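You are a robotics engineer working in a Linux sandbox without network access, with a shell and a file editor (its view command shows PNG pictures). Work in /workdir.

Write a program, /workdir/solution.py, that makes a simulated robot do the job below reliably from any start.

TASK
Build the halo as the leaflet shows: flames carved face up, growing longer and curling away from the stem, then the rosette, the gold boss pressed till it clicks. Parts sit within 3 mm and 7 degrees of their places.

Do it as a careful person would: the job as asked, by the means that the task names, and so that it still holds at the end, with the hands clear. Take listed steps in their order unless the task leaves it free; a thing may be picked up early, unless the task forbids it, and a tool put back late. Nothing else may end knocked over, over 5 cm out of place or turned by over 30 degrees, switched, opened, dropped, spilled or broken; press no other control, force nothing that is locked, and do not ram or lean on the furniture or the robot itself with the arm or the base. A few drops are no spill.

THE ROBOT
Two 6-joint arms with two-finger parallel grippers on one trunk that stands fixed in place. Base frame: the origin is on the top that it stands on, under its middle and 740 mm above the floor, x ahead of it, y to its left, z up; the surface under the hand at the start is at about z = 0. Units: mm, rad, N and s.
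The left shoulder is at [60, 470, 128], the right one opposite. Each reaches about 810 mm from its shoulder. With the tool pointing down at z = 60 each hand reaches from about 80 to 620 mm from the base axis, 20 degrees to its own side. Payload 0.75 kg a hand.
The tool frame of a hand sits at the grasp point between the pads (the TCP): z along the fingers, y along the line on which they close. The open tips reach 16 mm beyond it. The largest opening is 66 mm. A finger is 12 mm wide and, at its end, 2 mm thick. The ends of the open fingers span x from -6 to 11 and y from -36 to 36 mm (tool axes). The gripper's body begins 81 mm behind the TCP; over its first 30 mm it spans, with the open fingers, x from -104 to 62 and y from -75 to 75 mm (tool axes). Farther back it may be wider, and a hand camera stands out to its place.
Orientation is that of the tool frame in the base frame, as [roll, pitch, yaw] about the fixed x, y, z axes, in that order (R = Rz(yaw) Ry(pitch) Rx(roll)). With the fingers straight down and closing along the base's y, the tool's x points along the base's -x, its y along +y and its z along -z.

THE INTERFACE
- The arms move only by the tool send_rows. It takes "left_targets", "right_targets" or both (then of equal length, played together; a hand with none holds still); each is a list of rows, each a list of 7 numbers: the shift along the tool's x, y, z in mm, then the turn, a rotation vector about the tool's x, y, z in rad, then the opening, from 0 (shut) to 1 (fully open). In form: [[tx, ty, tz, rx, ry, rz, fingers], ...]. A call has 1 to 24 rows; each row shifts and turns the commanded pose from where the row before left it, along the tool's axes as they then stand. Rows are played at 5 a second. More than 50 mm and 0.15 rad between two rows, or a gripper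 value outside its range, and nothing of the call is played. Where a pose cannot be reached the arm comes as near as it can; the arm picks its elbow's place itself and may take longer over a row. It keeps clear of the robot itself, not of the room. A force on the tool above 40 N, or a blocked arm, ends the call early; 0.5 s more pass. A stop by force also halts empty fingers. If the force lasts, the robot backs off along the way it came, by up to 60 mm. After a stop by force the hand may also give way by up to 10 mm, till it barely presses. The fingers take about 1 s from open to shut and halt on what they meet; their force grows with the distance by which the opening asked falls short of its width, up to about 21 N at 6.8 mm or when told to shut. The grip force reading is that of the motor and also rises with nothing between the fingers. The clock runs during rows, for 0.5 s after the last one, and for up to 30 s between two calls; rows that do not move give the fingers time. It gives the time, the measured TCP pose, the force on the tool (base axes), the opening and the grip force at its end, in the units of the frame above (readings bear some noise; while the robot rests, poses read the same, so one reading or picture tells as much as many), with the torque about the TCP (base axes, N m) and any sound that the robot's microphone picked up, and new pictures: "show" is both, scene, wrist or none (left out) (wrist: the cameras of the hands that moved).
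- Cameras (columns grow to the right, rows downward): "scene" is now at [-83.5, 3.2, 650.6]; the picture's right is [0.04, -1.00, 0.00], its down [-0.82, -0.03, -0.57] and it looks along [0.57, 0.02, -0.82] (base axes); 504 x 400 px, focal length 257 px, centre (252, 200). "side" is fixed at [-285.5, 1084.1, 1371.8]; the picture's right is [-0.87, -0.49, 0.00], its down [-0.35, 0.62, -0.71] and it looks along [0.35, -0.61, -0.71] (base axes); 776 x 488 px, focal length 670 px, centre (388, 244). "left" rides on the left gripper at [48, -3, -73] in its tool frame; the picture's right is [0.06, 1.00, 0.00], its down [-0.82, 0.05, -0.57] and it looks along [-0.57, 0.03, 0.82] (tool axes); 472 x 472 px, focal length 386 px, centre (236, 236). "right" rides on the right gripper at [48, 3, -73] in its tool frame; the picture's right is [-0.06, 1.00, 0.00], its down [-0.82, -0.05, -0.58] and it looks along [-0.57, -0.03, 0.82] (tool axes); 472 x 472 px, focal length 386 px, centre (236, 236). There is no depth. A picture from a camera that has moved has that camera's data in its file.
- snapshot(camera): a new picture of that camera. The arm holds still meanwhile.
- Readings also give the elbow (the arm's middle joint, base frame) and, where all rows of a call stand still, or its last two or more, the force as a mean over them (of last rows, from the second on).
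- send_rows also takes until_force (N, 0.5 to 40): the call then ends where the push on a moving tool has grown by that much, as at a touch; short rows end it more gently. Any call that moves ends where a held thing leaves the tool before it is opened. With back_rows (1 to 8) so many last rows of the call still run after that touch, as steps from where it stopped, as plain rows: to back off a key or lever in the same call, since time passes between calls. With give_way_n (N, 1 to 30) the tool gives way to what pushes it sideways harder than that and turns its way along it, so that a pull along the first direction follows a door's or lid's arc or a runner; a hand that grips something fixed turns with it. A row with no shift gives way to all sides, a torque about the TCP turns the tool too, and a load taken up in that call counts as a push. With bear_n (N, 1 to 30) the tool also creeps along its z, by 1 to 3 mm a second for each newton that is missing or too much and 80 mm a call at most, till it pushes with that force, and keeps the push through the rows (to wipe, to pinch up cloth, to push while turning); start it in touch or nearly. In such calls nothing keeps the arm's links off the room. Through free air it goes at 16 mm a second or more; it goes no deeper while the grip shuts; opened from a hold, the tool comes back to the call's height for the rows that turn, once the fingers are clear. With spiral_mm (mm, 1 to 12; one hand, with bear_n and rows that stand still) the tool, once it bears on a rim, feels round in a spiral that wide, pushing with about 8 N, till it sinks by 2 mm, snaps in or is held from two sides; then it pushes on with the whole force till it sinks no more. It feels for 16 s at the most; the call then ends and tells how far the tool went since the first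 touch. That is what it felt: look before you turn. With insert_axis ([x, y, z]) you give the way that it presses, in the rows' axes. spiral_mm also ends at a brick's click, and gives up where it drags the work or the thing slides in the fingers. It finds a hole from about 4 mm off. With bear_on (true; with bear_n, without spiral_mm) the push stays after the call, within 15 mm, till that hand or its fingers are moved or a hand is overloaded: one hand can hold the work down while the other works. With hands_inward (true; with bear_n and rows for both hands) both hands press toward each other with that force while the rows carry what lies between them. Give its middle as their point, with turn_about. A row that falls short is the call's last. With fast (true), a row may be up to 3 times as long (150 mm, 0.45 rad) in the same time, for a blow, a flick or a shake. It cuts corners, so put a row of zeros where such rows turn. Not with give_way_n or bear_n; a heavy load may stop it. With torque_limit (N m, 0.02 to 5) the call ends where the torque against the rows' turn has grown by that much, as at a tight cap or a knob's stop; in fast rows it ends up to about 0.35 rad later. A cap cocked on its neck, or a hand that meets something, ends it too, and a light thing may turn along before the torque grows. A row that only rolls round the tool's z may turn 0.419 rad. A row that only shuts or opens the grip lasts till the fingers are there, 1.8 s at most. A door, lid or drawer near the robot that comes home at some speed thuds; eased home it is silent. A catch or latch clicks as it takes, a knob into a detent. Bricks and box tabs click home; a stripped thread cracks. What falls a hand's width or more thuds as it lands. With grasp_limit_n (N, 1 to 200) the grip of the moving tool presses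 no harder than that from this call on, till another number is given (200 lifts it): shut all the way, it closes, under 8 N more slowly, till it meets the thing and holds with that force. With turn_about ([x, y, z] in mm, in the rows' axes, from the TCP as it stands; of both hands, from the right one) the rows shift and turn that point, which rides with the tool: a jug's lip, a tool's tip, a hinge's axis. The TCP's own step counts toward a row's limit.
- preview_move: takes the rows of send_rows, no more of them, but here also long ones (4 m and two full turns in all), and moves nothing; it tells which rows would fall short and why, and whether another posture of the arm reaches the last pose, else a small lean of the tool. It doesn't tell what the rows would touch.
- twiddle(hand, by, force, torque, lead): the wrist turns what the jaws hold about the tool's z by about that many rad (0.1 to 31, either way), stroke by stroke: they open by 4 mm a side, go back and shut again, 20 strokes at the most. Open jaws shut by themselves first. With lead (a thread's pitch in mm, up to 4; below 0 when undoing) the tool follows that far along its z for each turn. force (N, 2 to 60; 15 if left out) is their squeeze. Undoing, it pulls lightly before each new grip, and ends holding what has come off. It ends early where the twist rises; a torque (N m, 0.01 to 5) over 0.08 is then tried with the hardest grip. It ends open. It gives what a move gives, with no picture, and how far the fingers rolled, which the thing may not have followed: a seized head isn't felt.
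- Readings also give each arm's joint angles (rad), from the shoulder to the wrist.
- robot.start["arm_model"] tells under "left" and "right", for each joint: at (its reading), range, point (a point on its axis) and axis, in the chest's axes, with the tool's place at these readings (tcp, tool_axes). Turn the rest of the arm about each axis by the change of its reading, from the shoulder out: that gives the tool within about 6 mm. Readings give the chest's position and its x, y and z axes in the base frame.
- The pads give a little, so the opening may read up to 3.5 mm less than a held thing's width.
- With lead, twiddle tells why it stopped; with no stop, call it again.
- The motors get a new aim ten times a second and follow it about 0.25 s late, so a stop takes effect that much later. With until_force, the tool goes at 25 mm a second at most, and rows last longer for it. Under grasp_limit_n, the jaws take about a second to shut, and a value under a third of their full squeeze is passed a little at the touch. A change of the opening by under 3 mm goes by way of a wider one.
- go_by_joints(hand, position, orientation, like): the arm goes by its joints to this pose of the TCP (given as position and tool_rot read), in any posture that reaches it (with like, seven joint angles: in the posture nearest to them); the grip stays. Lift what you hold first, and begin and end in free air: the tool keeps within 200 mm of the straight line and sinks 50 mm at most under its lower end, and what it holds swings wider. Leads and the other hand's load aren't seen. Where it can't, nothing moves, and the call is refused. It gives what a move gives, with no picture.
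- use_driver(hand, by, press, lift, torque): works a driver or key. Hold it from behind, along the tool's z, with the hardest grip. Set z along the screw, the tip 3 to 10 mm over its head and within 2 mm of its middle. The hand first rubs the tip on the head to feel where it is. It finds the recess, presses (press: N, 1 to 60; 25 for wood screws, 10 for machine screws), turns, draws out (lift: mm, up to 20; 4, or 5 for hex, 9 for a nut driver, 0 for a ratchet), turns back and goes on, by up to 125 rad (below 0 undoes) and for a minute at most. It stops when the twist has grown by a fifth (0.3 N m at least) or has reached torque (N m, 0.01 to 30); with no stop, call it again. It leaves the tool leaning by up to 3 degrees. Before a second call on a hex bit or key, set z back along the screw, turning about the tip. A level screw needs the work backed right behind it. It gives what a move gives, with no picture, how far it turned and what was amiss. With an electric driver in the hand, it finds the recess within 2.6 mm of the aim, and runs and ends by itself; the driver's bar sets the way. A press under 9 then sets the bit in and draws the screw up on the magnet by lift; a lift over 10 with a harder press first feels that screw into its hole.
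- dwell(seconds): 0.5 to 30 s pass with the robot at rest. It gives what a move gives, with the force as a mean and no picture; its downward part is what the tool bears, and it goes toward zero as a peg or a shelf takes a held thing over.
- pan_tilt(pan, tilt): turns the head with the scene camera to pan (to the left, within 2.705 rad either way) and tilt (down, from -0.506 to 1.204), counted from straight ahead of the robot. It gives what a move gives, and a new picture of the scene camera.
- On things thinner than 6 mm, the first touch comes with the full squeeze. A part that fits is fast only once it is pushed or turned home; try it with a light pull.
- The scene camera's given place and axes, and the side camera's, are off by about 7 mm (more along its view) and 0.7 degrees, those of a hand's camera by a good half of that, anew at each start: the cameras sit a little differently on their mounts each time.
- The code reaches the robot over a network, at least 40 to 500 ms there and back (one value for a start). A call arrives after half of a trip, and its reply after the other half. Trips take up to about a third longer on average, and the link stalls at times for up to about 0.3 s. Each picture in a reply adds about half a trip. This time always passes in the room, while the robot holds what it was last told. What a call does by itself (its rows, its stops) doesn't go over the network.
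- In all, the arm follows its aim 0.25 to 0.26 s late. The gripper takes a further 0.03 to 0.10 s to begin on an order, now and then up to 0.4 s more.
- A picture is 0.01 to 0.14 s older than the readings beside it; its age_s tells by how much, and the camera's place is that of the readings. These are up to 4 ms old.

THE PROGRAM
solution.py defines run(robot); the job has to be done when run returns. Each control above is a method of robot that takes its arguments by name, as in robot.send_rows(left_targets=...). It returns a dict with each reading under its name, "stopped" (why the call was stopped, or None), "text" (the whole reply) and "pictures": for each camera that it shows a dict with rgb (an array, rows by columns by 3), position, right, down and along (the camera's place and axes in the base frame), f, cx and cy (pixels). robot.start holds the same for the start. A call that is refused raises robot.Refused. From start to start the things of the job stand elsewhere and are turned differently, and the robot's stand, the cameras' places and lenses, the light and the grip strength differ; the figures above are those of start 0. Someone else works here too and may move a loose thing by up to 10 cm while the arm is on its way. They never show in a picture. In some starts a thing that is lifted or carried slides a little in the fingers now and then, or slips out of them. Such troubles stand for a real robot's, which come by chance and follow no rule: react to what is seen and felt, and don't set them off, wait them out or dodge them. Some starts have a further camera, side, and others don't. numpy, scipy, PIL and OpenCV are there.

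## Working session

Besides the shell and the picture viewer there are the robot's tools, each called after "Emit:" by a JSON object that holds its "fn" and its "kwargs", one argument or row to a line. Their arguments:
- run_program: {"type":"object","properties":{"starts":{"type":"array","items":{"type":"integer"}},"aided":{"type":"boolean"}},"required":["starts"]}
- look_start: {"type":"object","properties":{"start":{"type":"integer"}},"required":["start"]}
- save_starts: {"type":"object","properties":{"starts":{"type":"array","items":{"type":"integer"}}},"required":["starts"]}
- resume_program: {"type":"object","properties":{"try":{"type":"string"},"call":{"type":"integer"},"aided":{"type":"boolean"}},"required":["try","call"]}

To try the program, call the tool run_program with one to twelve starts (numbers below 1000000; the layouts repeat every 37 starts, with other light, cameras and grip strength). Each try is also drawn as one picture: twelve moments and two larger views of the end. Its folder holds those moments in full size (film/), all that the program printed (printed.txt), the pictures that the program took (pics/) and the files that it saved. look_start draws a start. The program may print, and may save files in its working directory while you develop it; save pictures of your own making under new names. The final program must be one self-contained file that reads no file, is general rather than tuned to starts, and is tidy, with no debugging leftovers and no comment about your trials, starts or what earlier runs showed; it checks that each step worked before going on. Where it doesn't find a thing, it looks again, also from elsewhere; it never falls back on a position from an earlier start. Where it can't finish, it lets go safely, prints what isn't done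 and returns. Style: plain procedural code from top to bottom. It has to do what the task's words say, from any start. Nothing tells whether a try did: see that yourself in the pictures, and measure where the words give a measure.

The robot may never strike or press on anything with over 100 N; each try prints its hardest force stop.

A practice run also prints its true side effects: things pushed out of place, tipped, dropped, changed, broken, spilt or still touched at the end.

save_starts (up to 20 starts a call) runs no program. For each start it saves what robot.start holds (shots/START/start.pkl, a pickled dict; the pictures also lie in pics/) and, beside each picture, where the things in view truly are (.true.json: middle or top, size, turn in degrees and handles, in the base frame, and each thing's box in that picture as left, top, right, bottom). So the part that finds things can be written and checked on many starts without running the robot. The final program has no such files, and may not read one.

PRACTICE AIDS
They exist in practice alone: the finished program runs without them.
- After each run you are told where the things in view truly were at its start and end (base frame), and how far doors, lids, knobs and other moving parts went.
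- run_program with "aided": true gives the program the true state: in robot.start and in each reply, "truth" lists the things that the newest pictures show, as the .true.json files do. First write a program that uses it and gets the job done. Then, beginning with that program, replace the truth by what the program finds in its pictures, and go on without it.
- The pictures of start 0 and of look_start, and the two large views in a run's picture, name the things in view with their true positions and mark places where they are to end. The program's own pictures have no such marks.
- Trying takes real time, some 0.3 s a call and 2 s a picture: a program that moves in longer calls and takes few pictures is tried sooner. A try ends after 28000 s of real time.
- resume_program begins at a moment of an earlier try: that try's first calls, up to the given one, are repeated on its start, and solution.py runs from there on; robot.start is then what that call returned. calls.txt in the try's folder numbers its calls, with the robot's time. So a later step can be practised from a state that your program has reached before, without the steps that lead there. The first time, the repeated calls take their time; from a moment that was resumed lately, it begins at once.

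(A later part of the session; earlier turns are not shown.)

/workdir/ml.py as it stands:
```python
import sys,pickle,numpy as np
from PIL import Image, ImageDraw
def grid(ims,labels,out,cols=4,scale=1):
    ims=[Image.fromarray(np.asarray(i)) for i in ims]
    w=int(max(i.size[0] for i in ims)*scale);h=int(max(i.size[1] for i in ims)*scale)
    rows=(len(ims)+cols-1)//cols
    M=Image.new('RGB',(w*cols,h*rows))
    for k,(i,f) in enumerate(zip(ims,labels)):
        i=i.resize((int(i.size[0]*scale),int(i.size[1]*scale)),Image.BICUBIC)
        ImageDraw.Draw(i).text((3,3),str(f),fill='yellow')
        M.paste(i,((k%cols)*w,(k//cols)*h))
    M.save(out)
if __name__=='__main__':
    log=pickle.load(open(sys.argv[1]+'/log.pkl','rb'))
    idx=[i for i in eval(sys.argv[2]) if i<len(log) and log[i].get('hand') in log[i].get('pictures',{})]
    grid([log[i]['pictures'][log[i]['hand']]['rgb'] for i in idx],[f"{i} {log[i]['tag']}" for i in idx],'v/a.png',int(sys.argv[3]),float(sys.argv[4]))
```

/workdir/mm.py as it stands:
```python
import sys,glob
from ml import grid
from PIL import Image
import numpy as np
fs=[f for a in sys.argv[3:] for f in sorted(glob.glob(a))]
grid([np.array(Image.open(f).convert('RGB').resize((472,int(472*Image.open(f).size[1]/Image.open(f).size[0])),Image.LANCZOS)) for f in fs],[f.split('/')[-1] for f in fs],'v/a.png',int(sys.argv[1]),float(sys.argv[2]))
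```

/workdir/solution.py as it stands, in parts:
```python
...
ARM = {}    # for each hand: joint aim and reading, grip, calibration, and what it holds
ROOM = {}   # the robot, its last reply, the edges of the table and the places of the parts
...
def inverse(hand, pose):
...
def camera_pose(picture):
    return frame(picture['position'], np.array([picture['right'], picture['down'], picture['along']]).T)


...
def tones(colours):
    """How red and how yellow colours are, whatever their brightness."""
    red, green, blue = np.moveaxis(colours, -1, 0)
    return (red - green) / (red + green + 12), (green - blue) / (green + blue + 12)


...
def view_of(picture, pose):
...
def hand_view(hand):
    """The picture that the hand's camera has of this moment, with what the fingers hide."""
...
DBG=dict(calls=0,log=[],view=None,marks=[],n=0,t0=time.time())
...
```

```bash
cd /workdir; grep -v "miss\|like\| [lr] t" runs/028_start3/log.txt | cut -c1-170 | tail -45; echo ======; grep -v "miss\|like\|found" runs/028_start12/log.txt | cut -c1-170 | tail -28
```

```text
   head sees halo [0.0 0.0 0.0 | 0.0 0.0 0.0]
   found left short flame [290.7 -336.7 -2.2 | 0.7 -1.1 167.3] err [-1.6 -2.8 -2.2 | 0.8 0.4 1.3]
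   found crown flame [101.8 -321.2 -0.8 | -1.9 -1.6 94.5] err [0.5 -0.3 -0.8 | -0.1 -2.2 0.5]
   found right long flame [87.5 -84.1 0.6 | 0.3 1.3 33.3] err [3.8 -0.6 0.6 | -0.1 1.4 0.3]
   found right medium flame [151.6 17.2 0.2 | -0.3 0.6 45.4] err [3.6 0.0 0.2 | -0.5 0.4 0.4]
   found right tiny flame [274.5 -42.9 -1.3 | 0.8 0.4 38.1] err [4.4 -2.3 -1.3 | 0.6 0.6 0.1]
   found boss [287.7 178.0 -5.9 | 0.6 0.1 4.2] err [3.7 4.0 -5.9 | -0.1 0.9 -164.8]
   found left long flame [395.4 125.8 -0.4 | -0.5 -2.1 87.1] err [4.9 -4.9 -0.4 | 1.0 -1.7 1.1]
   found left tiny flame [184.7 287.1 -0.5 | 0.6 0.0 -35.4] err [4.9 -5.2 -0.5 | 0.5 -0.2 -0.4]
   found right short flame [463.7 310.1 -0.8 | 0.7 -0.8 116.8] err [5.9 -5.0 -0.8 | 0.8 0.2 0.8]
   found left medium flame [332.7 328.8 1.5 | -0.6 -1.6 98.3] err [6.2 -4.8 1.5 | 0.7 -1.4 1.3]
   head cal 10 [-4.6 -0.1 4.1 | -0.1 0.3 0.5] 0.9 0.59 wall -579.0 741.0 [735, 735, 741, 519, 519, 519, 519, 519, 519, 522, 522, 525, 741, 738]
## 34 sweep [403.1 -57.1   7. ] [('rosette', ([547.0, -307.0, 7.0], -155.0, 'tilt', 0, [0.0, 13.0]))]
## 37 sweep [ 552.4 -314.3    7. ] [('rosette', ([547.0, -307.0, 7.0], -155.0, 'tilt', 0, [0.0, 13.0]))]
## 38 sweep [248.4 455.2   7. ] [('rosette', ([547.0, -307.0, 7.0], -155.0, 'tilt', 0, [0.0, 13.0]))]
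## 41 sweep [ 150. -400.    7.] [('rosette', ([547.0, -307.0, 7.0], -155.0, 'tilt', 0, [0.0, 13.0]))]
## 44 sweep [ 320. -400.    7.] [('rosette', ([547.0, -307.0, 7.0], -155.0, 'tilt', 0, [0.0, 13.0]))]
## 45 sweep [ 490. -400.    7.] [('rosette', ([547.0, -307.0, 7.0], -155.0, 'tilt', 0, [0.0, 13.0]))]
## 46 sweep [ 150. -240.    7.] [('rosette', ([547.0, -307.0, 7.0], -155.0, 'tilt', 0, [0.0, 13.0]))]
## 47 sweep [ 320. -240.    7.] [('rosette', ([547.0, -307.0, 7.0], -155.0, 'tilt', 0, [0.0, 13.0]))]
## 48 sweep [ 490. -240.    7.] [('rosette', ([547.0, -307.0, 7.0], -155.0, 'tilt', 0, [0.0, 13.0]))]
## 49 sweep [150. -80.   7.] [('rosette', ([547.0, -307.0, 7.0], -155.0, 'tilt', 0, [0.0, 13.0]))]
## 50 sweep [320. -80.   7.] [('rosette', ([547.0, -307.0, 7.0], -155.0, 'tilt', 0, [0.0, 13.0]))]
## 51 sweep [490. -80.   7.] [('rosette', ([547.0, -307.0, 7.0], -155.0, 'tilt', 0, [0.0, 13.0]))]
## 52 sweep [150.  80.   7.] [('rosette', ([547.0, -307.0, 7.0], -155.0, 'tilt', 0, [0.0, 13.0]))]
## 55 sweep [320.  80.   7.] [('rosette', ([547.0, -307.0, 7.0], -155.0, 'tilt', 0, [0.0, 13.0]))]
## 56 sweep [490.  80.   7.] [('rosette', ([547.0, -307.0, 7.0], -155.0, 'tilt', 0, [0.0, 13.0]))]
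## 57 sweep [150. 240.   7.] [('rosette', ([547.0, -307.0, 7.0], -155.0, 'tilt', 0, [0.0, 13.0]))]
## 58 sweep [320. 240.   7.] [('rosette', ([547.0, -307.0, 7.0], -155.0, 'tilt', 0, [0.0, 13.0]))]
## 59 sweep [490. 240.   7.] [('rosette', ([547.0, -307.0, 7.0], -155.0, 'tilt', 0, [0.0, 13.0]))]
## 60 sweep [150. 400.   7.] [('rosette', ([547.0, -307.0, 7.0], -155.0, 'tilt', 0, [0.0, 13.0]))]
## 61 sweep [320. 400.   7.] [('rosette', ([547.0, -307.0, 7.0], -155.0, 'tilt', 0, [0.0, 13.0]))]
## 62 sweep [490. 400.   7.] [('rosette', ([547.0, -307.0, 7.0], -155.0, 'tilt', 0, [0.0, 13.0]))]
## 64 TRUE crown flame [188.3 -303.6 0.0 | -0.0 -0.0 -177.0] tilt 0 [0.0, 16.0]
## 64 TRUE left long flame [-225.3 108.0 0.0 | 0.0 0.0 139.0] tilt 0 [0.0, 16.0]
## 64 TRUE right long flame [133.9 -247.1 0.0 | 0.0 0.0 158.0] tilt 0 [0.0, 16.0]
## 64 TRUE left medium flame [-251.8 356.6 0.0 | 0.0 0.0 114.0] tilt 0 [0.0, 16.0]
## 64 TRUE right medium flame [147.5 -157.0 0.0 | -0.0 -0.0 -154.0] tilt 0 [0.0, 16.0]
## 64 TRUE left short flame [-256.2 -221.9 0.0 | 0.0 0.0 147.0] tilt 0 [0.0, 16.0]
## 64 TRUE right short flame [-10.0 -377.3 0.0 | 0.0 0.0 -47.0] tilt 0 [0.0, 16.0]
## 64 TRUE left tiny flame [98.3 383.9 0.0 | 0.0 0.0 -90.0] tilt 0 [0.0, 16.0]
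## 64 TRUE right tiny flame [30.0 91.2 0.0 | 0.0 0.0 -89.0] tilt 0 [0.0, 16.0]
## 64 TRUE rosette [247.5 142.2 -16.0 | 0.0 0.0 -21.0] tilt 0 [0.0, 13.0]
## 64 TRUE boss [-238.0 -112.3 -29.0 | -0.0 -0.0 -12.0] tilt 0 [0.0, 17.0]
## 64 END real 177 s cpu 21 s
======
23 r t94 [ 321.4 -169.6  163.5] F [-5.2, -7.2, -1.8] op 66.3 P   
   disc 529 0.84 [-12.5 7.0 1.5 | 1.2 3.1 8.9]
24 r t98 [ 180.4 -409.8  163.7] F [5.3, 3.9, 1.7] op 66.3 P   
25 r t102 [ 302.  -329.9  163.8] F [-7.7, -4.9, -3.6] op 66.3 P   
26 r t105 [ 186.7 -238.7  163.1] F [2.5, 7.6, 0.2] op 66.3 P   
27 r t109 [  58.1 -182.2  163.2] F [1.4, -8.5, -3.4] op 66.3 P   
28 r t112 [ 139.1 -134.7  163.2] F [-2.0, -10.3, -3.9] op 66.3 P   
29 r t118 [ 315.6 -450.9  212.7] F [6.3, 1.0, 3.7] op 66.3    
30 l t118 [313.2 450.8 212.5] F [-0.4, -0.7, -0.5] op 65.8    
31 l t122 [363.9 117.8 154.3] F [-7.4, 10.6, -3.2] op 65.8 P   
32 l t125 [288.9 142.1 163.7] F [7.5, -11.3, 1.4] op 65.8 P   
33 l t128 [132.5 191.5 163.5] F [2.6, -9.2, 2.1] op 65.8 P   
34 l t131 [217.4 227.6 163.6] F [-3.5, 6.5, -3.6] op 65.8 P   
35 l t135 [467.2 243.4 153.9] F [-12.6, 8.2, -4.3] op 65.8 P   
36 l t139 [179.4 379.4 163.3] F [6.8, -4.5, 1.7] op 65.8 P   
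37 l t147 [316.5 450.5 212.6] F [-5.5, 1.3, -3.7] op 65.8    
## 37 TRUE crown flame [-371.5 31.0 0.0 | 0.0 0.0 -55.0] tilt 0 [0.0, 16.0]
## 37 TRUE left long flame [106.2 158.4 0.0 | 0.0 0.0 48.0] tilt 0 [0.0, 16.0]
## 37 TRUE right long flame [-244.4 112.8 0.0 | 0.0 0.0 16.0] tilt 0 [0.0, 16.0]
## 37 TRUE left medium flame [118.2 -138.6 0.0 | 0.0 0.0 -36.0] tilt 0 [0.0, 16.0]
## 37 TRUE right medium flame [-231.0 310.2 0.0 | 0.0 0.0 -2.0] tilt 0 [0.0, 16.0]
## 37 TRUE left short flame [207.2 53.2 0.0 | 0.0 0.0 19.0] tilt 0 [0.0, 16.0]
## 37 TRUE right short flame [-422.6 61.4 0.0 | 0.0 0.0 29.0] tilt 0 [0.0, 16.0]
## 37 TRUE left tiny flame [-384.5 -220.9 0.0 | 0.0 0.0 132.0] tilt 0 [0.0, 16.0]
## 37 TRUE right tiny flame [-19.2 -161.0 0.0 | 0.0 0.0 56.0] tilt 0 [0.0, 16.0]
## 37 TRUE rosette [-167.1 -64.4 -16.0 | -0.0 -0.0 -14.0] tilt 0 [0.0, 13.0]
## 37 TRUE boss [204.6 31.3 -29.0 | 0.0 0.0 -14.0] tilt 0 [0.0, 17.0]
## 37 END real 141 s cpu 27 s
```

```bash
cd /workdir && sed -n '/pick right short/,$p' runs/028_start14/log.txt | grep -v "miss\|like\|TRUE" | cut -c1-150 | head -90
```

```text
## 267 pick right short flame left [16.0 1.2 18.5 | 0.0 0.0 0.0]
268 l t912 [313.5 450.5 212.6] F [-0.9, -0.7, -0.2] op 43.6    
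269 l t916 [450.8 384.9  31.4] F [1.4, -0.2, 4.4] op 57.4 P   
   sight right short flame 203 0.98 [-0.5 0.1 -0.9 | -0.4 0.1 -0.7]
270 l t919 [450.9 385.9   0.9] F [1.8, -0.1, 4.7] op 57.4    
271 l t921 [450. 386.   1.] F [-0.1, -0.7, 7.4] op 38.4    
272 l t923 [448.6 385.9  34.8] F [-0.3, -0.3, -6.7] op 38.4 P   
   hold 157 0.91 [0.3 0.6 0.1 | 0.3 0.8 0.2] vs grasp [-0.5 -0.0 0.8 | 0.3 0.9 0.3]
## 272 insert right short flame left
273 l t928 [248.2 -43.6  51.3] F [7.2, -21.6, -0.2] op 0.3   STOP stopped in row 24 (left hand): the held thing left the tool; the commanded pose is n
## 273 put right short flame left [443.2 374.5 0.0 | 0.0 0.0 51.7]
274 l t933 [315.4 454.1 214.5] F [8.0, -0.5, 3.7] op 0.3    
275 head
   head sees halo [0.2 2.9 -0.5 | 0.0 0.0 -0.0]
## 275 sweep [443.2 374.5   0. ] [('right short flame', ([258.0, 14.0, 24.0], -145.0, 'tilt', 0, [16.0, 32.0]))]
276 l t935 [312.8 450.8 213.2] F [-4.4, 0.8, -3.3] op 0.3    
277 l t939 [410.3 386.5 157.1] F [-10.2, 3.3, -2.8] op 66.1 P   
## 277 sweep [192.6  -1.7   7.5] [('right short flame', ([258.0, 14.0, 24.0], -145.0, 'tilt', 0, [16.0, 32.0]))]
278 l t941 [317.1 450.5 212.2] F [8.4, -1.7, 4.0] op 66.1    
279 r t942 [ 312.4 -449.8  212.2] F [-2.7, 1.0, -2.8] op 44.6    
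280 r t947 [187.4 -36.6 165.1] F [-3.6, -13.8, -4.9] op 66.1 P   
## 280 sweep [ 557. -323.    7.] [('right short flame', ([258.0, 14.0, 24.0], -145.0, 'tilt', 0, [16.0, 32.0]))]
281 r t952 [ 495.8 -344.7  152.3] F [10.2, 2.9, -0.3] op 66.1 P   
   make out right short flame 0.41 0.0 1 [547.0 -334.1 0.8 | -0.0 -0.1 0.1]
   make out right short flame 0.44 0.0 0 [565.5 -333.3 -0.3 | -0.0 -0.0 127.5]
   make out right short flame 0.42 0.0 0 [561.8 -317.4 0.7 | 0.0 0.0 -120.0]
   make out right short flame 0.46 0.0 0 [550.1 -325.1 2.6 | -0.0 -0.0 -30.0]
## 281 sweep [231.7 455.1   7. ] [('right short flame', ([258.0, 14.0, 24.0], -145.0, 'tilt', 0, [16.0, 32.0]))]
282 r t956 [ 315.8 -449.   212.7] F [7.7, 1.4, 1.2] op 66.1    
283 l t956 [315.9 450.9 211.6] F [4.2, -0.6, 1.3] op 66.1    
284 l t959 [198.5 460.5 164.4] F [5.8, -1.6, 1.1] op 66.1 P   
   make out right short flame 0.39 0.22 60 [220.7 452.0 -4.4 | 0.2 9.1 23.0]
   make out right short flame 0.32 0.09 18 [229.5 452.6 1.5 | 4.6 4.9 116.0]
   make out right short flame 0.36 0.16 33 [236.4 446.3 3.1 | 3.4 -4.3 -165.0]
   make out right short flame 0.39 0.16 37 [232.3 459.2 0.5 | 1.4 -1.3 -76.0]
## 284 sweep [ 150. -400.    7.] [('right short flame', ([258.0, 14.0, 24.0], -145.0, 'tilt', 0, [16.0, 32.0]))]
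285 l t962 [316.6 450.6 211.7] F [-6.2, 0.8, -3.4] op 66.1    
286 r t963 [ 314.5 -449.8  212.5] F [3.4, 0.0, 0.1] op 66.1    
287 r t967 [ 175.1 -385.1  164.4] F [1.1, 0.5, 2.2] op 66.1 P   
## 287 sweep [ 320. -400.    7.] [('right short flame', ([258.0, 14.0, 24.0], -145.0, 'tilt', 0, [16.0, 32.0]))]
288 r t970 [ 288.8 -412.2  162.3] F [-6.6, -0.7, -2.1] op 66.1 P   
## 288 sweep [ 490. -400.    7.] [('right short flame', ([258.0, 14.0, 24.0], -145.0, 'tilt', 0, [16.0, 32.0]))]
289 r t973 [ 455.5 -408.8  163.8] F [-10.5, -1.3, -3.6] op 66.1 P   
   make out right short flame 0.45 0.0 0 [548.4 -335.4 0.7 | 0.0 0.0 -0.0]
   make out right short flame 0.42 0.0 0 [574.1 -327.1 1.4 | -0.0 0.0 172.5]
   make out right short flame 0.43 0.0 0 [563.0 -321.4 0.5 | -0.0 0.0 -120.0]
   make out right short flame 0.46 0.0 0 [548.1 -333.8 0.7 | -0.0 0.0 -7.5]
## 289 sweep [ 150. -240.    7.] [('right short flame', ([258.0, 14.0, 24.0], -145.0, 'tilt', 0, [16.0, 32.0]))]
290 r t978 [ 152.5 -245.2  166.8] F [4.3, 8.4, 0.9] op 66.1 P   
## 290 sweep [ 320. -240.    7.] [('right short flame', ([258.0, 14.0, 24.0], -145.0, 'tilt', 0, [16.0, 32.0]))]
291 r t982 [ 296.9 -264.9  162.7] F [-6.5, -5.6, -1.3] op 66.1 P   
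## 291 sweep [ 490. -240.    7.] [('right short flame', ([258.0, 14.0, 24.0], -145.0, 'tilt', 0, [16.0, 32.0]))]
292 r t984 [ 461.1 -259.   164.5] F [-13.4, -8.3, -4.6] op 66.1 P   
## 292 sweep [150. -80.   7.] [('right short flame', ([258.0, 14.0, 24.0], -145.0, 'tilt', 0, [16.0, 32.0]))]
293 r t988 [ 146.  -113.5  163.1] F [4.4, 10.0, 0.8] op 66.1 P   
## 293 sweep [320. -80.   7.] [('right short flame', ([258.0, 14.0, 24.0], -145.0, 'tilt', 0, [16.0, 32.0]))]
294 r t991 [ 303.7 -110.1  163.5] F [-8.2, -10.7, -3.6] op 66.1 P   
## 294 sweep [490. -80.   7.] [('right short flame', ([258.0, 14.0, 24.0], -145.0, 'tilt', 0, [16.0, 32.0]))]
295 r t994 [ 442.9 -126.7  154. ] F [-13.8, -12.0, -4.4] op 66.1 P   
## 295 sweep [150.  80.   7.] [('right short flame', ([258.0, 14.0, 24.0], -145.0, 'tilt', 0, [16.0, 32.0]))]
296 r t998 [ 315.6 -450.2  211.9] F [7.6, 1.3, 3.4] op 66.1    
297 l t998 [319.3 450.2 213.5] F [-0.3, -0.8, -1.3] op 66.1    
298 l t1003 [146.2 114.5 165. ] F [-1.6, 6.7, -1.0] op 66.1 P   
## 298 sweep [320.  80.   7.] [('right short flame', ([258.0, 14.0, 24.0], -145.0, 'tilt', 0, [16.0, 32.0]))]
299 l t1006 [303.4 109.7 163.8] F [-6.9, 10.9, -4.7] op 66.1 P   
## 299 sweep [490.  80.   7.] [('right short flame', ([258.0, 14.0, 24.0], -145.0, 'tilt', 0, [16.0, 32.0]))]
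300 l t1009 [444.3 124.7 154.7] F [-2.4, 1.5, 0.9] op 66.1 P   
## 300 sweep [150. 240.   7.] [('right short flame', ([258.0, 14.0, 24.0], -145.0, 'tilt', 0, [16.0, 32.0]))]
301 l t1013 [140.7 272.9 164.1] F [2.8, -4.0, 0.7] op 66.1 P   
## 301 sweep [320. 240.   7.] [('right short flame', ([258.0, 14.0, 24.0], -145.0, 'tilt', 0, [16.0, 32.0]))]
302 l t1016 [296.5 264.7 164.4] F [-6.0, 6.1, -2.7] op 66.1 P   
## 302 sweep [490. 240.   7.] [('right short flame', ([258.0, 14.0, 24.0], -145.0, 'tilt', 0, [16.0, 32.0]))]
303 l t1018 [460.6 257.2 165.1] F [-15.9, 8.8, -5.8] op 66.1 P   
## 303 sweep [150. 400.   7.] [('right short flame', ([258.0, 14.0, 24.0], -145.0, 'tilt', 0, [16.0, 32.0]))]
304 l t1022 [150.4 403.5 167.7] F [5.0, -2.7, 2.2] op 66.1 P   
## 304 sweep [320. 400.   7.] [('right short flame', ([258.0, 14.0, 24.0], -145.0, 'tilt', 0, [16.0, 32.0]))]
305 l t1025 [289.4 411.4 163.1] F [-7.6, 2.1, -3.0] op 66.1 P   
## 305 sweep [490. 400.   7.] [('right short flame', ([258.0, 14.0, 24.0], -145.0, 'tilt', 0, [16.0, 32.0]))]
306 l t1028 [456.9 406.9 164.4] F [-13.3, 1.5, -4.2] op 66.1 P   
307 l t1030 [317.3 449.8 212.1] F [9.1, -1.0, 4.7] op 66.1    
308 head
   head sees halo [0.2 2.9 -0.5 | 0.0 0.0 -0.0]
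## 308 sweep [443.2 374.5   0. ] [('right short flame', ([258.0, 14.0, 24.0], -145.0, 'tilt', 0, [16.0, 32.0]))]
309 l t1032 [317.  449.8 211.9] F [7.3, -1.6, 3.7] op 66.1    
310 l t1035 [410.8 386.7 157.3] F [-9.6, 1.9, -3.1] op 66.1 P   
## 310 sweep [192.6  -1.7   7.5] [('right short flame', ([258.0, 14.0, 24.0], -145.0, 'tilt', 0, [16.0, 32.0]))]
311 l t1037 [317.  450.  211.9] F [8.4, -2.1, 3.1] op 66.1    
312 r t1038 [ 313.3 -450.9  211.8] F [0.5, -0.2, -1.3] op 66.1    
313 r t1043 [186.9 -36.9 164.7] F [-3.3, -12.6, -3.7] op 66.1 P   
## 313 sweep [ 557.4 -322.     7. ] [('right short flame', ([258.0, 14.0, 24.0], -145.0, 'tilt', 0, [16.0, 32.0]))]
```

```bash
cd /workdir && ls runs/028_start14/pics | sed -n '1,3p;$p'; ls runs/028_start14/pics | grep -E "^(27[3-9]|28[0-1]|29[35]|313)"; ls runs/028_start3/pics | grep -E "^0(3[3-9]|4[5-8])" | grep png; grep -v "miss\|like\|found" runs/028_start12/log.txt | cut -c1-150 | head -50;  grep -n "like" runs/028_start3/log.txt | grep -i rosette
```

```text
000_left.json
000_left.png
000_right.json
391_scene.png
276_scene.json
276_scene.png
278_left.json
278_left.png
281_left.json
281_left.png
313_right.json
313_right.png
034_scene.png
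036_right.png
038_right.png
039_right.png
046_left.png
048_left.png
1 l t4 [315.8 450.2 214.3] F [7.6, -0.8, 2.1] op 65.8    
2 r t7 [ 316.8 -449.8  215.4] F [8.2, 1.1, 4.8] op 66.3    
3 head
4 r t9 [ 316.9 -449.9  215. ] F [2.9, -0.7, 3.4] op 66.3    
5 r t13 [319.7 -77.6 164.2] F [-11.0, -17.8, -7.3] op 66.3 P   
   disc 603 0.91 [16.1 0.9 -1.8 | -1.3 -0.7 3.4]
   cal 0.03 [ 0.   0.   0.   0.   0.   0.   0.   0.   0.   0.   0.   0.   0.  -0.1  0.1  1.2  0.8 -0.1  0.   0.1 -0.6  0.   0.   0. ] [339.6 -24.1  63
6 r t18 [365.  -89.3  84.5] F [10.3, 11.4, 0.3] op 66.3 P   
   disc 450 0.9 [-2.5 -3.2 -0.8 | -1.7 -0.0 0.3]
   cal 0.34 [ 0.   0.   0.   0.   0.   0.   0.   0.   0.   0.   0.   0.  -0.  -0.2  0.2  2.   1.2  1.8 -0.4 -1.2  0.3 -0.6 -0.1  0.1] [338.  -24.6  62
7 r t24 [354.8 -24.7 104.8] F [-2.9, -6.4, 0.4] op 66.3 P   
   disc 505 0.91 [-1.3 -0.1 -0.3 | -0.1 0.8 0.0]
   cal 0.46 [ 0.   0.   0.   0.   0.   0.   0.   0.   0.   0.   0.   0.  -0.  -0.4  0.3  2.1  0.9  2.8  0.2 -1.7  0.7 -0.4  0.   0.2] [339.  -24.3  61
8 r t31 [313.6 -43.7  85.1] F [-8.8, -13.1, -2.4] op 66.3    
9 r t33 [309.8 -44.5  83.5] F [-9.4, -13.4, -1.3] op 66.3 P   
   disc 27 0.05 [-28.7 -10.5 -14.8 | 4.6 1.1 6.0]
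10 r t39 [323.5  16.3  93.9] F [-8.9, -17.0, -3.4] op 66.3 P   
   disc 85 0.17 [-43.7 -3.6 1.6 | 0.5 7.4 5.0]
11 r t44 [ 317.  -450.1  213.7] F [7.9, 0.2, 3.2] op 66.3    
12 l t45 [313.2 451.3 214.1] F [-2.3, 0.2, -0.6] op 65.8    
13 l t49 [305.6  26.1 155.4] F [-8.1, 15.5, -5.2] op 65.8 P   
   disc 464 0.94 [-68.2 -36.3 4.7 | -3.1 -0.1 7.5]
   cal 0.97 [  6.9  -1.1   1.9   0.7   2.3  14.8   5.5 -10.1  -4.2  -0.1  -0.4   0.6  -2.7  -0.9   1.1   2.1   1.    1.2  -0.9  -1.5   0.5  -0.4  -0.3
14 l t55 [289.1 -40.7  83. ] F [-3.5, 14.8, -1.8] op 65.8 P   
   disc 401 0.93 [-11.7 -22.8 0.7 | -1.0 -3.4 -0.4]
   cal 1.87 [ 5.9 -2.2  2.7 -1.2  1.3 10.8 16.5 -1.6  7.6  1.   0.2  0.6 -4.5 -1.4  2.2  1.8  1.5 -3.2 -4.  -0.8 -0.4 -0.6 -0.9 -0.7] [365.7 -56.5  62
15 l t61 [342.5 -67.  103.8] F [9.2, -16.8, -0.7] op 65.8 P   
   disc 440 0.84 [-11.3 2.7 1.5 | -3.6 -0.7 0.9]
   cal 2.36 [ 5.6 -1.1  2.2 -1.5  1.4  7.1  5.5  1.4  0.6  0.3  0.3  0.6 -4.7 -1.8  3.1  1.5  2.  -6.9 -7.  -0.4 -1.6 -0.7 -1.2 -1.2] [362.6 -63.1  66
16 l t68 [348.8 -27.3  70.9] F [0.5, 0.1, 1.6] op 65.8    
17 l t70 [351.9 -19.9  68. ] F [-0.5, 1.5, 0.7] op 65.8 P   
   disc 452 0.96 [3.5 -3.9 0.4 | -0.3 -1.1 0.0]
   cal 2.24 [ 5.2 -0.7  1.  -1.5  2.2  4.3  1.3  0.5  3.8  0.2  0.2  0.4 -4.9 -2.1  3.7  1.3  2.4 -9.2 -9.  -0.2 -2.5 -0.7 -1.4 -1.4] [361.5 -67.9  68
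18 l t78 [386.6 -64.  103.6] F [-6.1, 11.7, -1.9] op 65.8 P   
   disc 465 0.94 [-0.5 -0.2 0.2 | 0.1 -0.0 0.1]
   cal 2.1 [ 5.2 -0.5  0.7 -1.5  2.3  4.4  1.2  0.6  3.7  0.2  0.2  0.4 -5.  -2.1  3.7  1.3  2.4 -9.3 -9.1 -0.2 -2.6 -0.7 -1.4 -1.5] [362.  -68.5  68.
19 l t85 [378.8 381.8 190.3] F [9.1, -3.7, 1.8] op 65.8    
20 l t87 [315.8 450.1 212.8] F [6.9, -2.2, 2.4] op 65.8    
21 head
   head sees halo [-16.1 -63.4 0.0 | 0.0 0.0 -5.7]
## 21 halo moved [-16.1 -63.4 0.0 | 0.0 0.0 -5.7]
22 r t90 [ 294.2 -476.6  203.9] F [2.8, -0.2, 1.8] op 66.3    
23 r t94 [ 321.4 -169.6  163.5] F [-5.2, -7.2, -1.8] op 66.3 P   
   disc 529 0.84 [-12.5 7.0 1.5 | 1.2 3.1 8.9]
24 r t98 [ 180.4 -409.8  163.7] F [5.3, 3.9, 1.7] op 66.3 P   
25 r t102 [ 302.  -329.9  163.8] F [-7.7, -4.9, -3.6] op 66.3 P   
26 r t105 [ 186.7 -238.7  163.1] F [2.5, 7.6, 0.2] op 66.3 P   
27 r t109 [  58.1 -182.2  163.2] F [1.4, -8.5, -3.4] op 66.3 P   
28 r t112 [ 139.1 -134.7  163.2] F [-2.0, -10.3, -3.9] op 66.3 P   
29 r t118 [ 315.6 -450.9  212.7] F [6.3, 1.0, 3.7] op 66.3    
66:   like rosette 0.72 0.1 26 [ 547.1 -319.8   -1.8]
137:   like rosette 0.71 0.12 30 [ 547.2 -319.8   -1.7]
```

```bash
cd /workdir && grep -h "STOP s" runs/02[78]_*/log.txt | cut -c1-120; grep -c "STOP s" runs/02[78]_*/log.txt | grep -v ":0"; ls runs/028_start14/pics | grep png | tr '\n' ' ' | cut -c900-; python3 mm.py 3 1 runs/028_start3/pics/034_scene.png runs/028_start3/pics/038_right.png runs/028_start3/pics/036_right.png runs/028_start14/pics/281_left.png runs/028_start14/pics/313_right.png  runs/028_start14/pics/276_scene.png
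```

```text
273 l t928 [248.2 -43.6  51.3] F [7.2, -21.6, -0.2] op 0.3   STOP stopped in row 24 (left hand): the held thing left the
runs/028_start14/log.txt:1
 151_left.png 153_left.png 154_left.png 155_left.png 156_left.png 157_left.png 161_left.png 162_left.png 163_left.png 164_left.png 165_left.png 166_left.png 168_left.png 169_left.png 170_left.png 171_left.png 172_left.png 173_left.png 177_left.png 179_scene.png 181_right.png 184_right.png 186_right.png 192_scene.png 194_right.png 195_right.png 198_right.png 199_right.png 202_right.png 204_right.png 205_right.png 206_right.png 207_right.png 208_right.png 209_right.png 212_right.png 214_right.png 215_right.png 216_right.png 217_right.png 218_right.png 219_right.png 220_right.png 226_right.png 227_right.png 228_right.png 229_right.png 230_right.png 231_right.png 232_right.png 233_right.png 235_right.png 238_right.png 240_scene.png 242_left.png 245_left.png 246_left.png 251_left.png 252_left.png 254_left.png 255_left.png 256_left.png 257_left.png 258_left.png 260_left.png 262_scene.png 264_left.png 267_left.png 269_left.png 276_scene.png 278_left.png 281_left.png 282_left.png 285_left.png 286_left.png 287_left.png 288_left.png 292_left.png 294_scene.png 296_right.png 299_right.png 300_right.png 303_right.png 305_right.png 306_right.png 307_right.png 309_right.png 310_right.png 311_right.png 313_right.png 315_scene.png 317_left.png 320_left.png 323_scene.png 325_left.png 328_right.png 329_right.png 332_left.png 335_right.png 336_right.png 337_right.png 338_right.png 339_right.png 340_right.png 342_right.png 343_right.png 344_right.png 347_left.png 348_left.png 349_left.png 350_left.png 351_left.png 352_left.png 353_left.png 354_left.png 355_left.png 357_scene.png 359_left.png 362_right.png 363_right.png 366_left.png 369_right.png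 370_right.png 371_right.png 372_right.png 373_right.png 374_right.png 375_right.png 376_right.png 378_right.png 381_left.png 382_left.png 383_left.png 384_left.png 385_left.png 386_left.png 387_left.png 388_left.png 389_left.png 391_scene.png 
```

View /workdir/v/a.png

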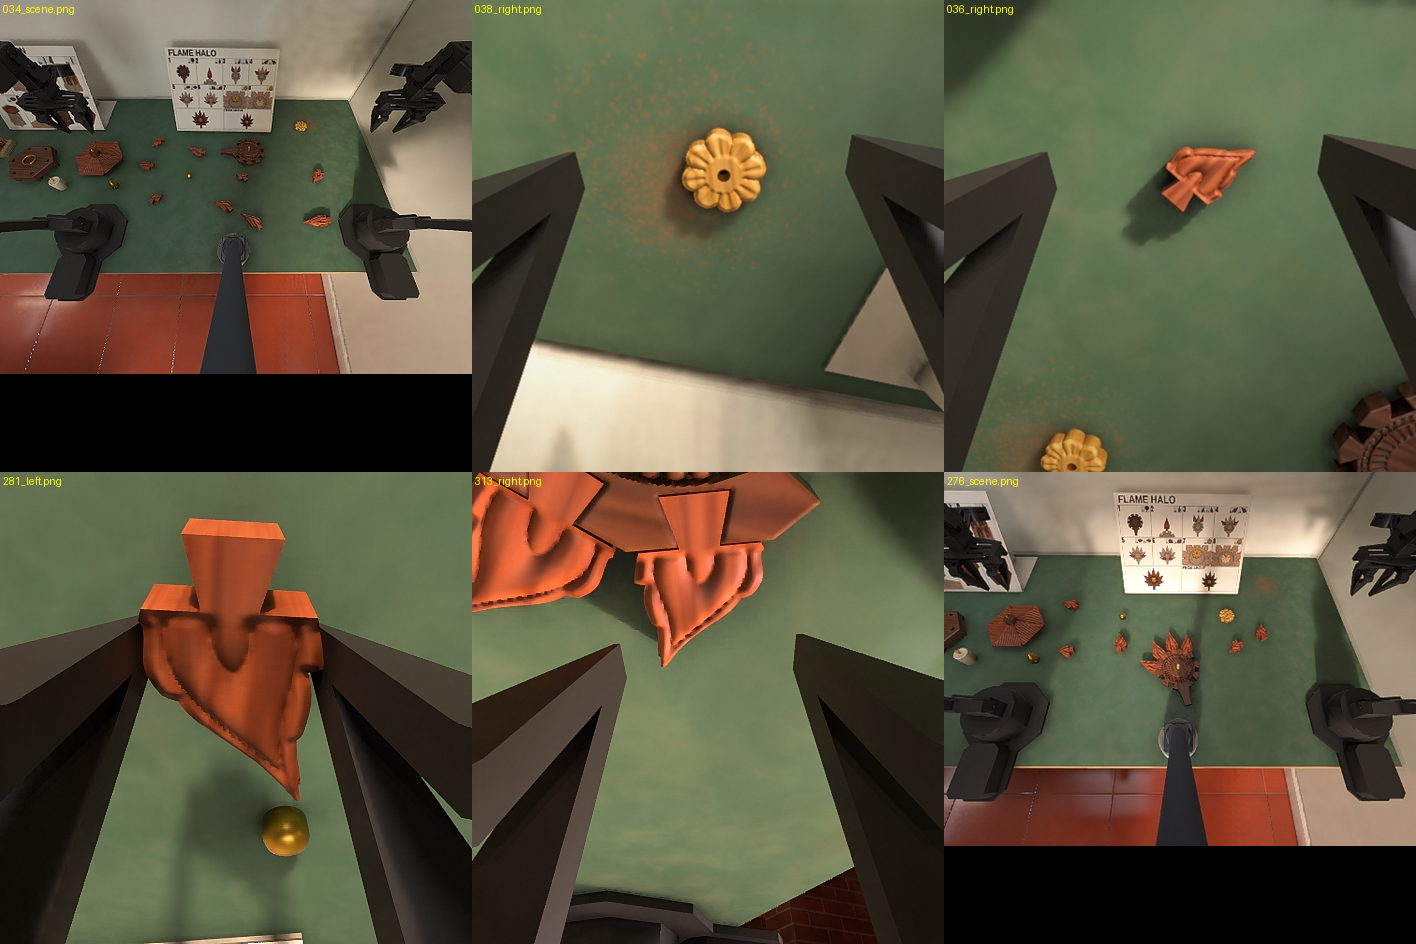

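```bash
cd /workdir && ls runs/028_start14/pics | grep png | tail -3; wc -l runs/028_start14/calls.txt; sed -n '270,282p' runs/028_start14/calls.txt; python3 mm.py 3 1 runs/028_start14/pics/32[3-9]_*.png runs/028_start14/pics/34[34]_*.png
```

```text
388_left.png
389_left.png
391_scene.png
341 runs/028_start14/calls.txt
270 918.7 s send_rows
271 920.7 s send_rows
272 922.9 s send_rows
273 928.3 s send_rows
274 933.3 s send_rows
275 934.4 s pan_tilt
276 935.4 s go_by_joints
277 939.0 s send_rows
278 941.3 s send_rows
279 942.1 s go_by_joints
280 947.1 s send_rows
281 951.5 s send_rows
282 955.5 s send_rows
```

View /workdir/v/a.png

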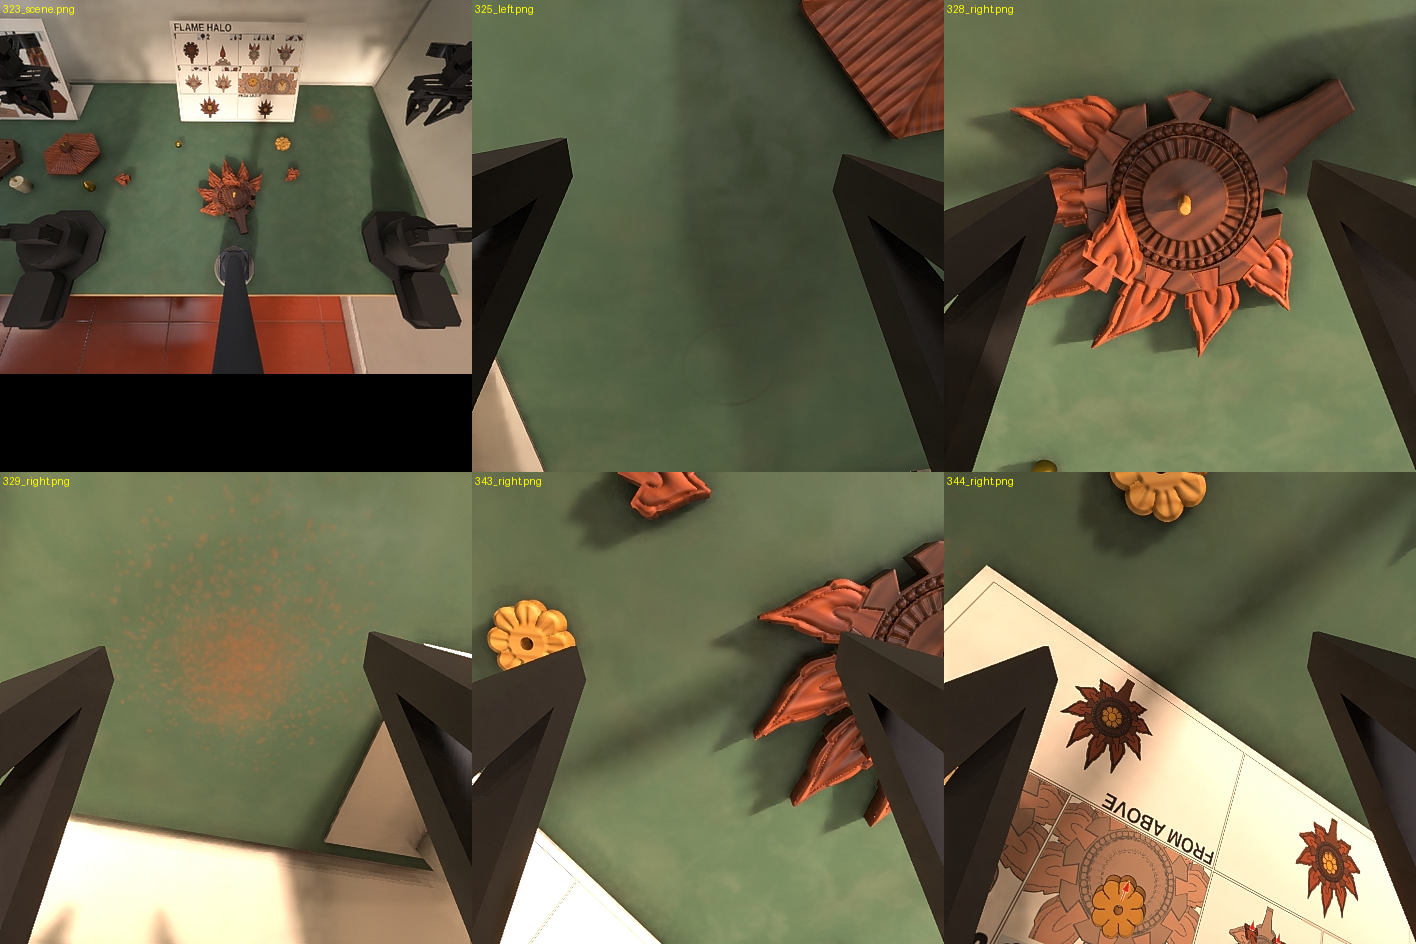

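```bash
cd /workdir && for r in 027_start0 028_start13 028_start14 028_start8; do grep -h "like\|found\|sight" runs/$r/log.txt | awk '/like/{x=$0; gsub(/[\[\]]/," ",x); n=split(x,a," "); if(a[n-2]>500 && a[n-1]<-250) print}' | head -4; done; grep -h "sight" runs/02[78]_*/log.txt | awk '{for(i=1;i<=NF;i++) if($i ~ /^\[/){print $(i-1), $0; break}}' | sort -n | head -8; for r in runs/02[78]_*; do grep "   cal " $r/log.txt | awk '{printf "%s ",$2}' | awk '{print $10,$NF,NF}'; done | tr '\n' ';'; cat > ol.py <<'EOF'
"""offline helpers: load a run's picture as a view"""
import json,pickle,glob,sys
import solution as S
from solution import *
from PIL import Image
S.DBG['draw']=False;S.DBG['file']=open('/tmp/ol.txt','w')
def pic(f):
    j=json.load(open(f[:-4]+'.json'));j['rgb']=np.array(Image.open(f).convert('RGB'));return j
def load(run,n=None):
    fs=sorted(glob.glob(run+'/state*.pkl'));f=fs[-1] if n is None else fs[n]
    a,r,c=pickle.load(open(f,'rb'));ARM.update(a);ROOM.update(r);return c
def hview(f,op=66):
    p=pic(f);hand='left' if 'left' in f.split('/')[-1] else 'right'
    ARM[hand]['q']=inverse(hand,camera_pose(p)@inv(ARM[hand]['mount']))
    ROOM['reply']={'pictures':{hand:p},hand+'_opening':op}
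    return hand_view(hand)
EOF
cat runs/028_start3/pics/038_right.json | head -c 600; python3 - <<'EOF'
from ol import *
for f in ('runs/028_start3/pics/038_right.png','runs/028_start14/pics/329_right.png'):
    p=pic(f);v=view_of(p,camera_pose(p));r,y=tones(v['smooth']);print(v['table'])
    np.set_printoptions(precision=2)
    print((r-v['table'][0])[195,130:300:8]);print((y-v['table'][1])[195,130:300:8])
EOF
```

```text
   like right long flame 0.88 0.94 246 [ 556.6 -334.9   -0.7]
   like crown flame 0.85 0.56 161 [ 563.7 -327.3  -13.5]
   like left long flame 0.8 0.44 132 [ 549.3 -334.8   -3.6]
   like boss 0.48 0.0 0 [ 562.9 -331.6    0. ]
   like right tiny flame 0.93 0.81 196 [ 557.1 -291.6   -1.8]
   like right short flame 0.87 0.58 163 [ 562.6 -288.9   -2.8]
   like left short flame 0.79 0.34 81 [ 540.1 -303.8   -0.2]
   like boss 0.54 0.0 0 [ 543.  -337.7   -0. ]
   like rosette 0.62 0.23 38 [ 546.1 -308.    -0.3]
   like crown flame 0.66 0.25 76 [ 563.1 -297.6   -7. ]
   like left long flame 0.57 0.08 25 [ 561.3 -300.    -0.8]
   like right long flame 0.94 0.9 262 [ 556.7 -296.4    1. ]
   like crown flame 0.96 0.98 297 [ 525.3 -260.1   -5.3]
   like left long flame 0.85 0.56 154 [ 521.1 -268.2    6.1]
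   like right long flame 0.84 0.53 153 [ 525.9 -261.5   11.6]
   like boss 0.46 0.0 0 [ 557.9 -324.     0. ]
0.0    sight left long flame 0 0.0 [0.0 0.0 0.0 | -0.0 0.0 -0.0]
0.0    sight rosette 0 0.0 [0.0 0.0 0.0 | -0.0 0.0 0.0]
0.1    sight crown flame 21 0.1 [-21.0 0.1 0.3 | 0.0 -0.0 3.4]
0.88    sight left medium flame 193 0.88 [0.4 -0.4 -0.2 | 0.1 -0.3 -0.3]
0.88    sight left short flame 192 0.88 [1.6 -1.4 -1.1 | 0.4 0.6 0.3]
0.88    sight right short flame 196 0.88 [0.5 0.1 -1.7 | -0.3 0.8 -0.4]
0.88    sight right short flame 207 0.88 [2.5 0.4 -1.8 | 0.2 1.0 -0.2]
0.89    sight crown flame 170 0.89 [1.2 -0.2 -0.9 | 0.2 0.7 -0.2]
0.68 1.13 18;0.27 0.42 18;0.58 0.66 18;0.51 0.75 18;0.43 0.72 18;0.69 0.69 10; 2.1 8;0.86 0.81 18;0.88 0.86 18;0.89 0.79 18;0.63 0.7 18;0.51 0.51 10;0.48 0.71 18;0.34 0.37 18;0.8 1.08 18;0.62 0.66 18;{"position": [458.7, -334.4, 246.9], "right": [-0.2267, 0.9739, -0.0124], "down": [0.8397, 0.2018, 0.5042], "along": [0.4935, 0.104, -0.8635], "f": 386.5, "cx": 236.0, "cy": 236.0, "age_s": 0.048}(np.float32(-0.07955393), np.float32(0.15977772))
[0.05 0.02 0.06 0.12 0.14 0.13 0.15 0.17 0.15 0.18 0.17 0.16 0.28 0.26 0.27 0.27 0.29 0.26 0.27 0.25 0.01 0.02]
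[ 0.01  0.01  0.01  0.02  0.02  0.02  0.02  0.03  0.02  0.03  0.03  0.06  0.25  0.24  0.23  0.24  0.26  0.24  0.21  0.2  -0.01 -0.01]
(np.float32(-0.040123876), np.float32(0.18078287))
[0.01 0.02 0.01 0.07 0.04 0.03 0.04 0.12 0.11 0.13 0.15 0.17 0.19 0.21 0.19 0.19 0.23 0.16 0.15 0.13 0.13 0.08]
[ 0.    0.   -0.    0.01  0.    0.    0.    0.01  0.01  0.01  0.02  0.01  0.02  0.02  0.02  0.02  0.03  0.01  0.   -0.   -0.   -0.01]
```

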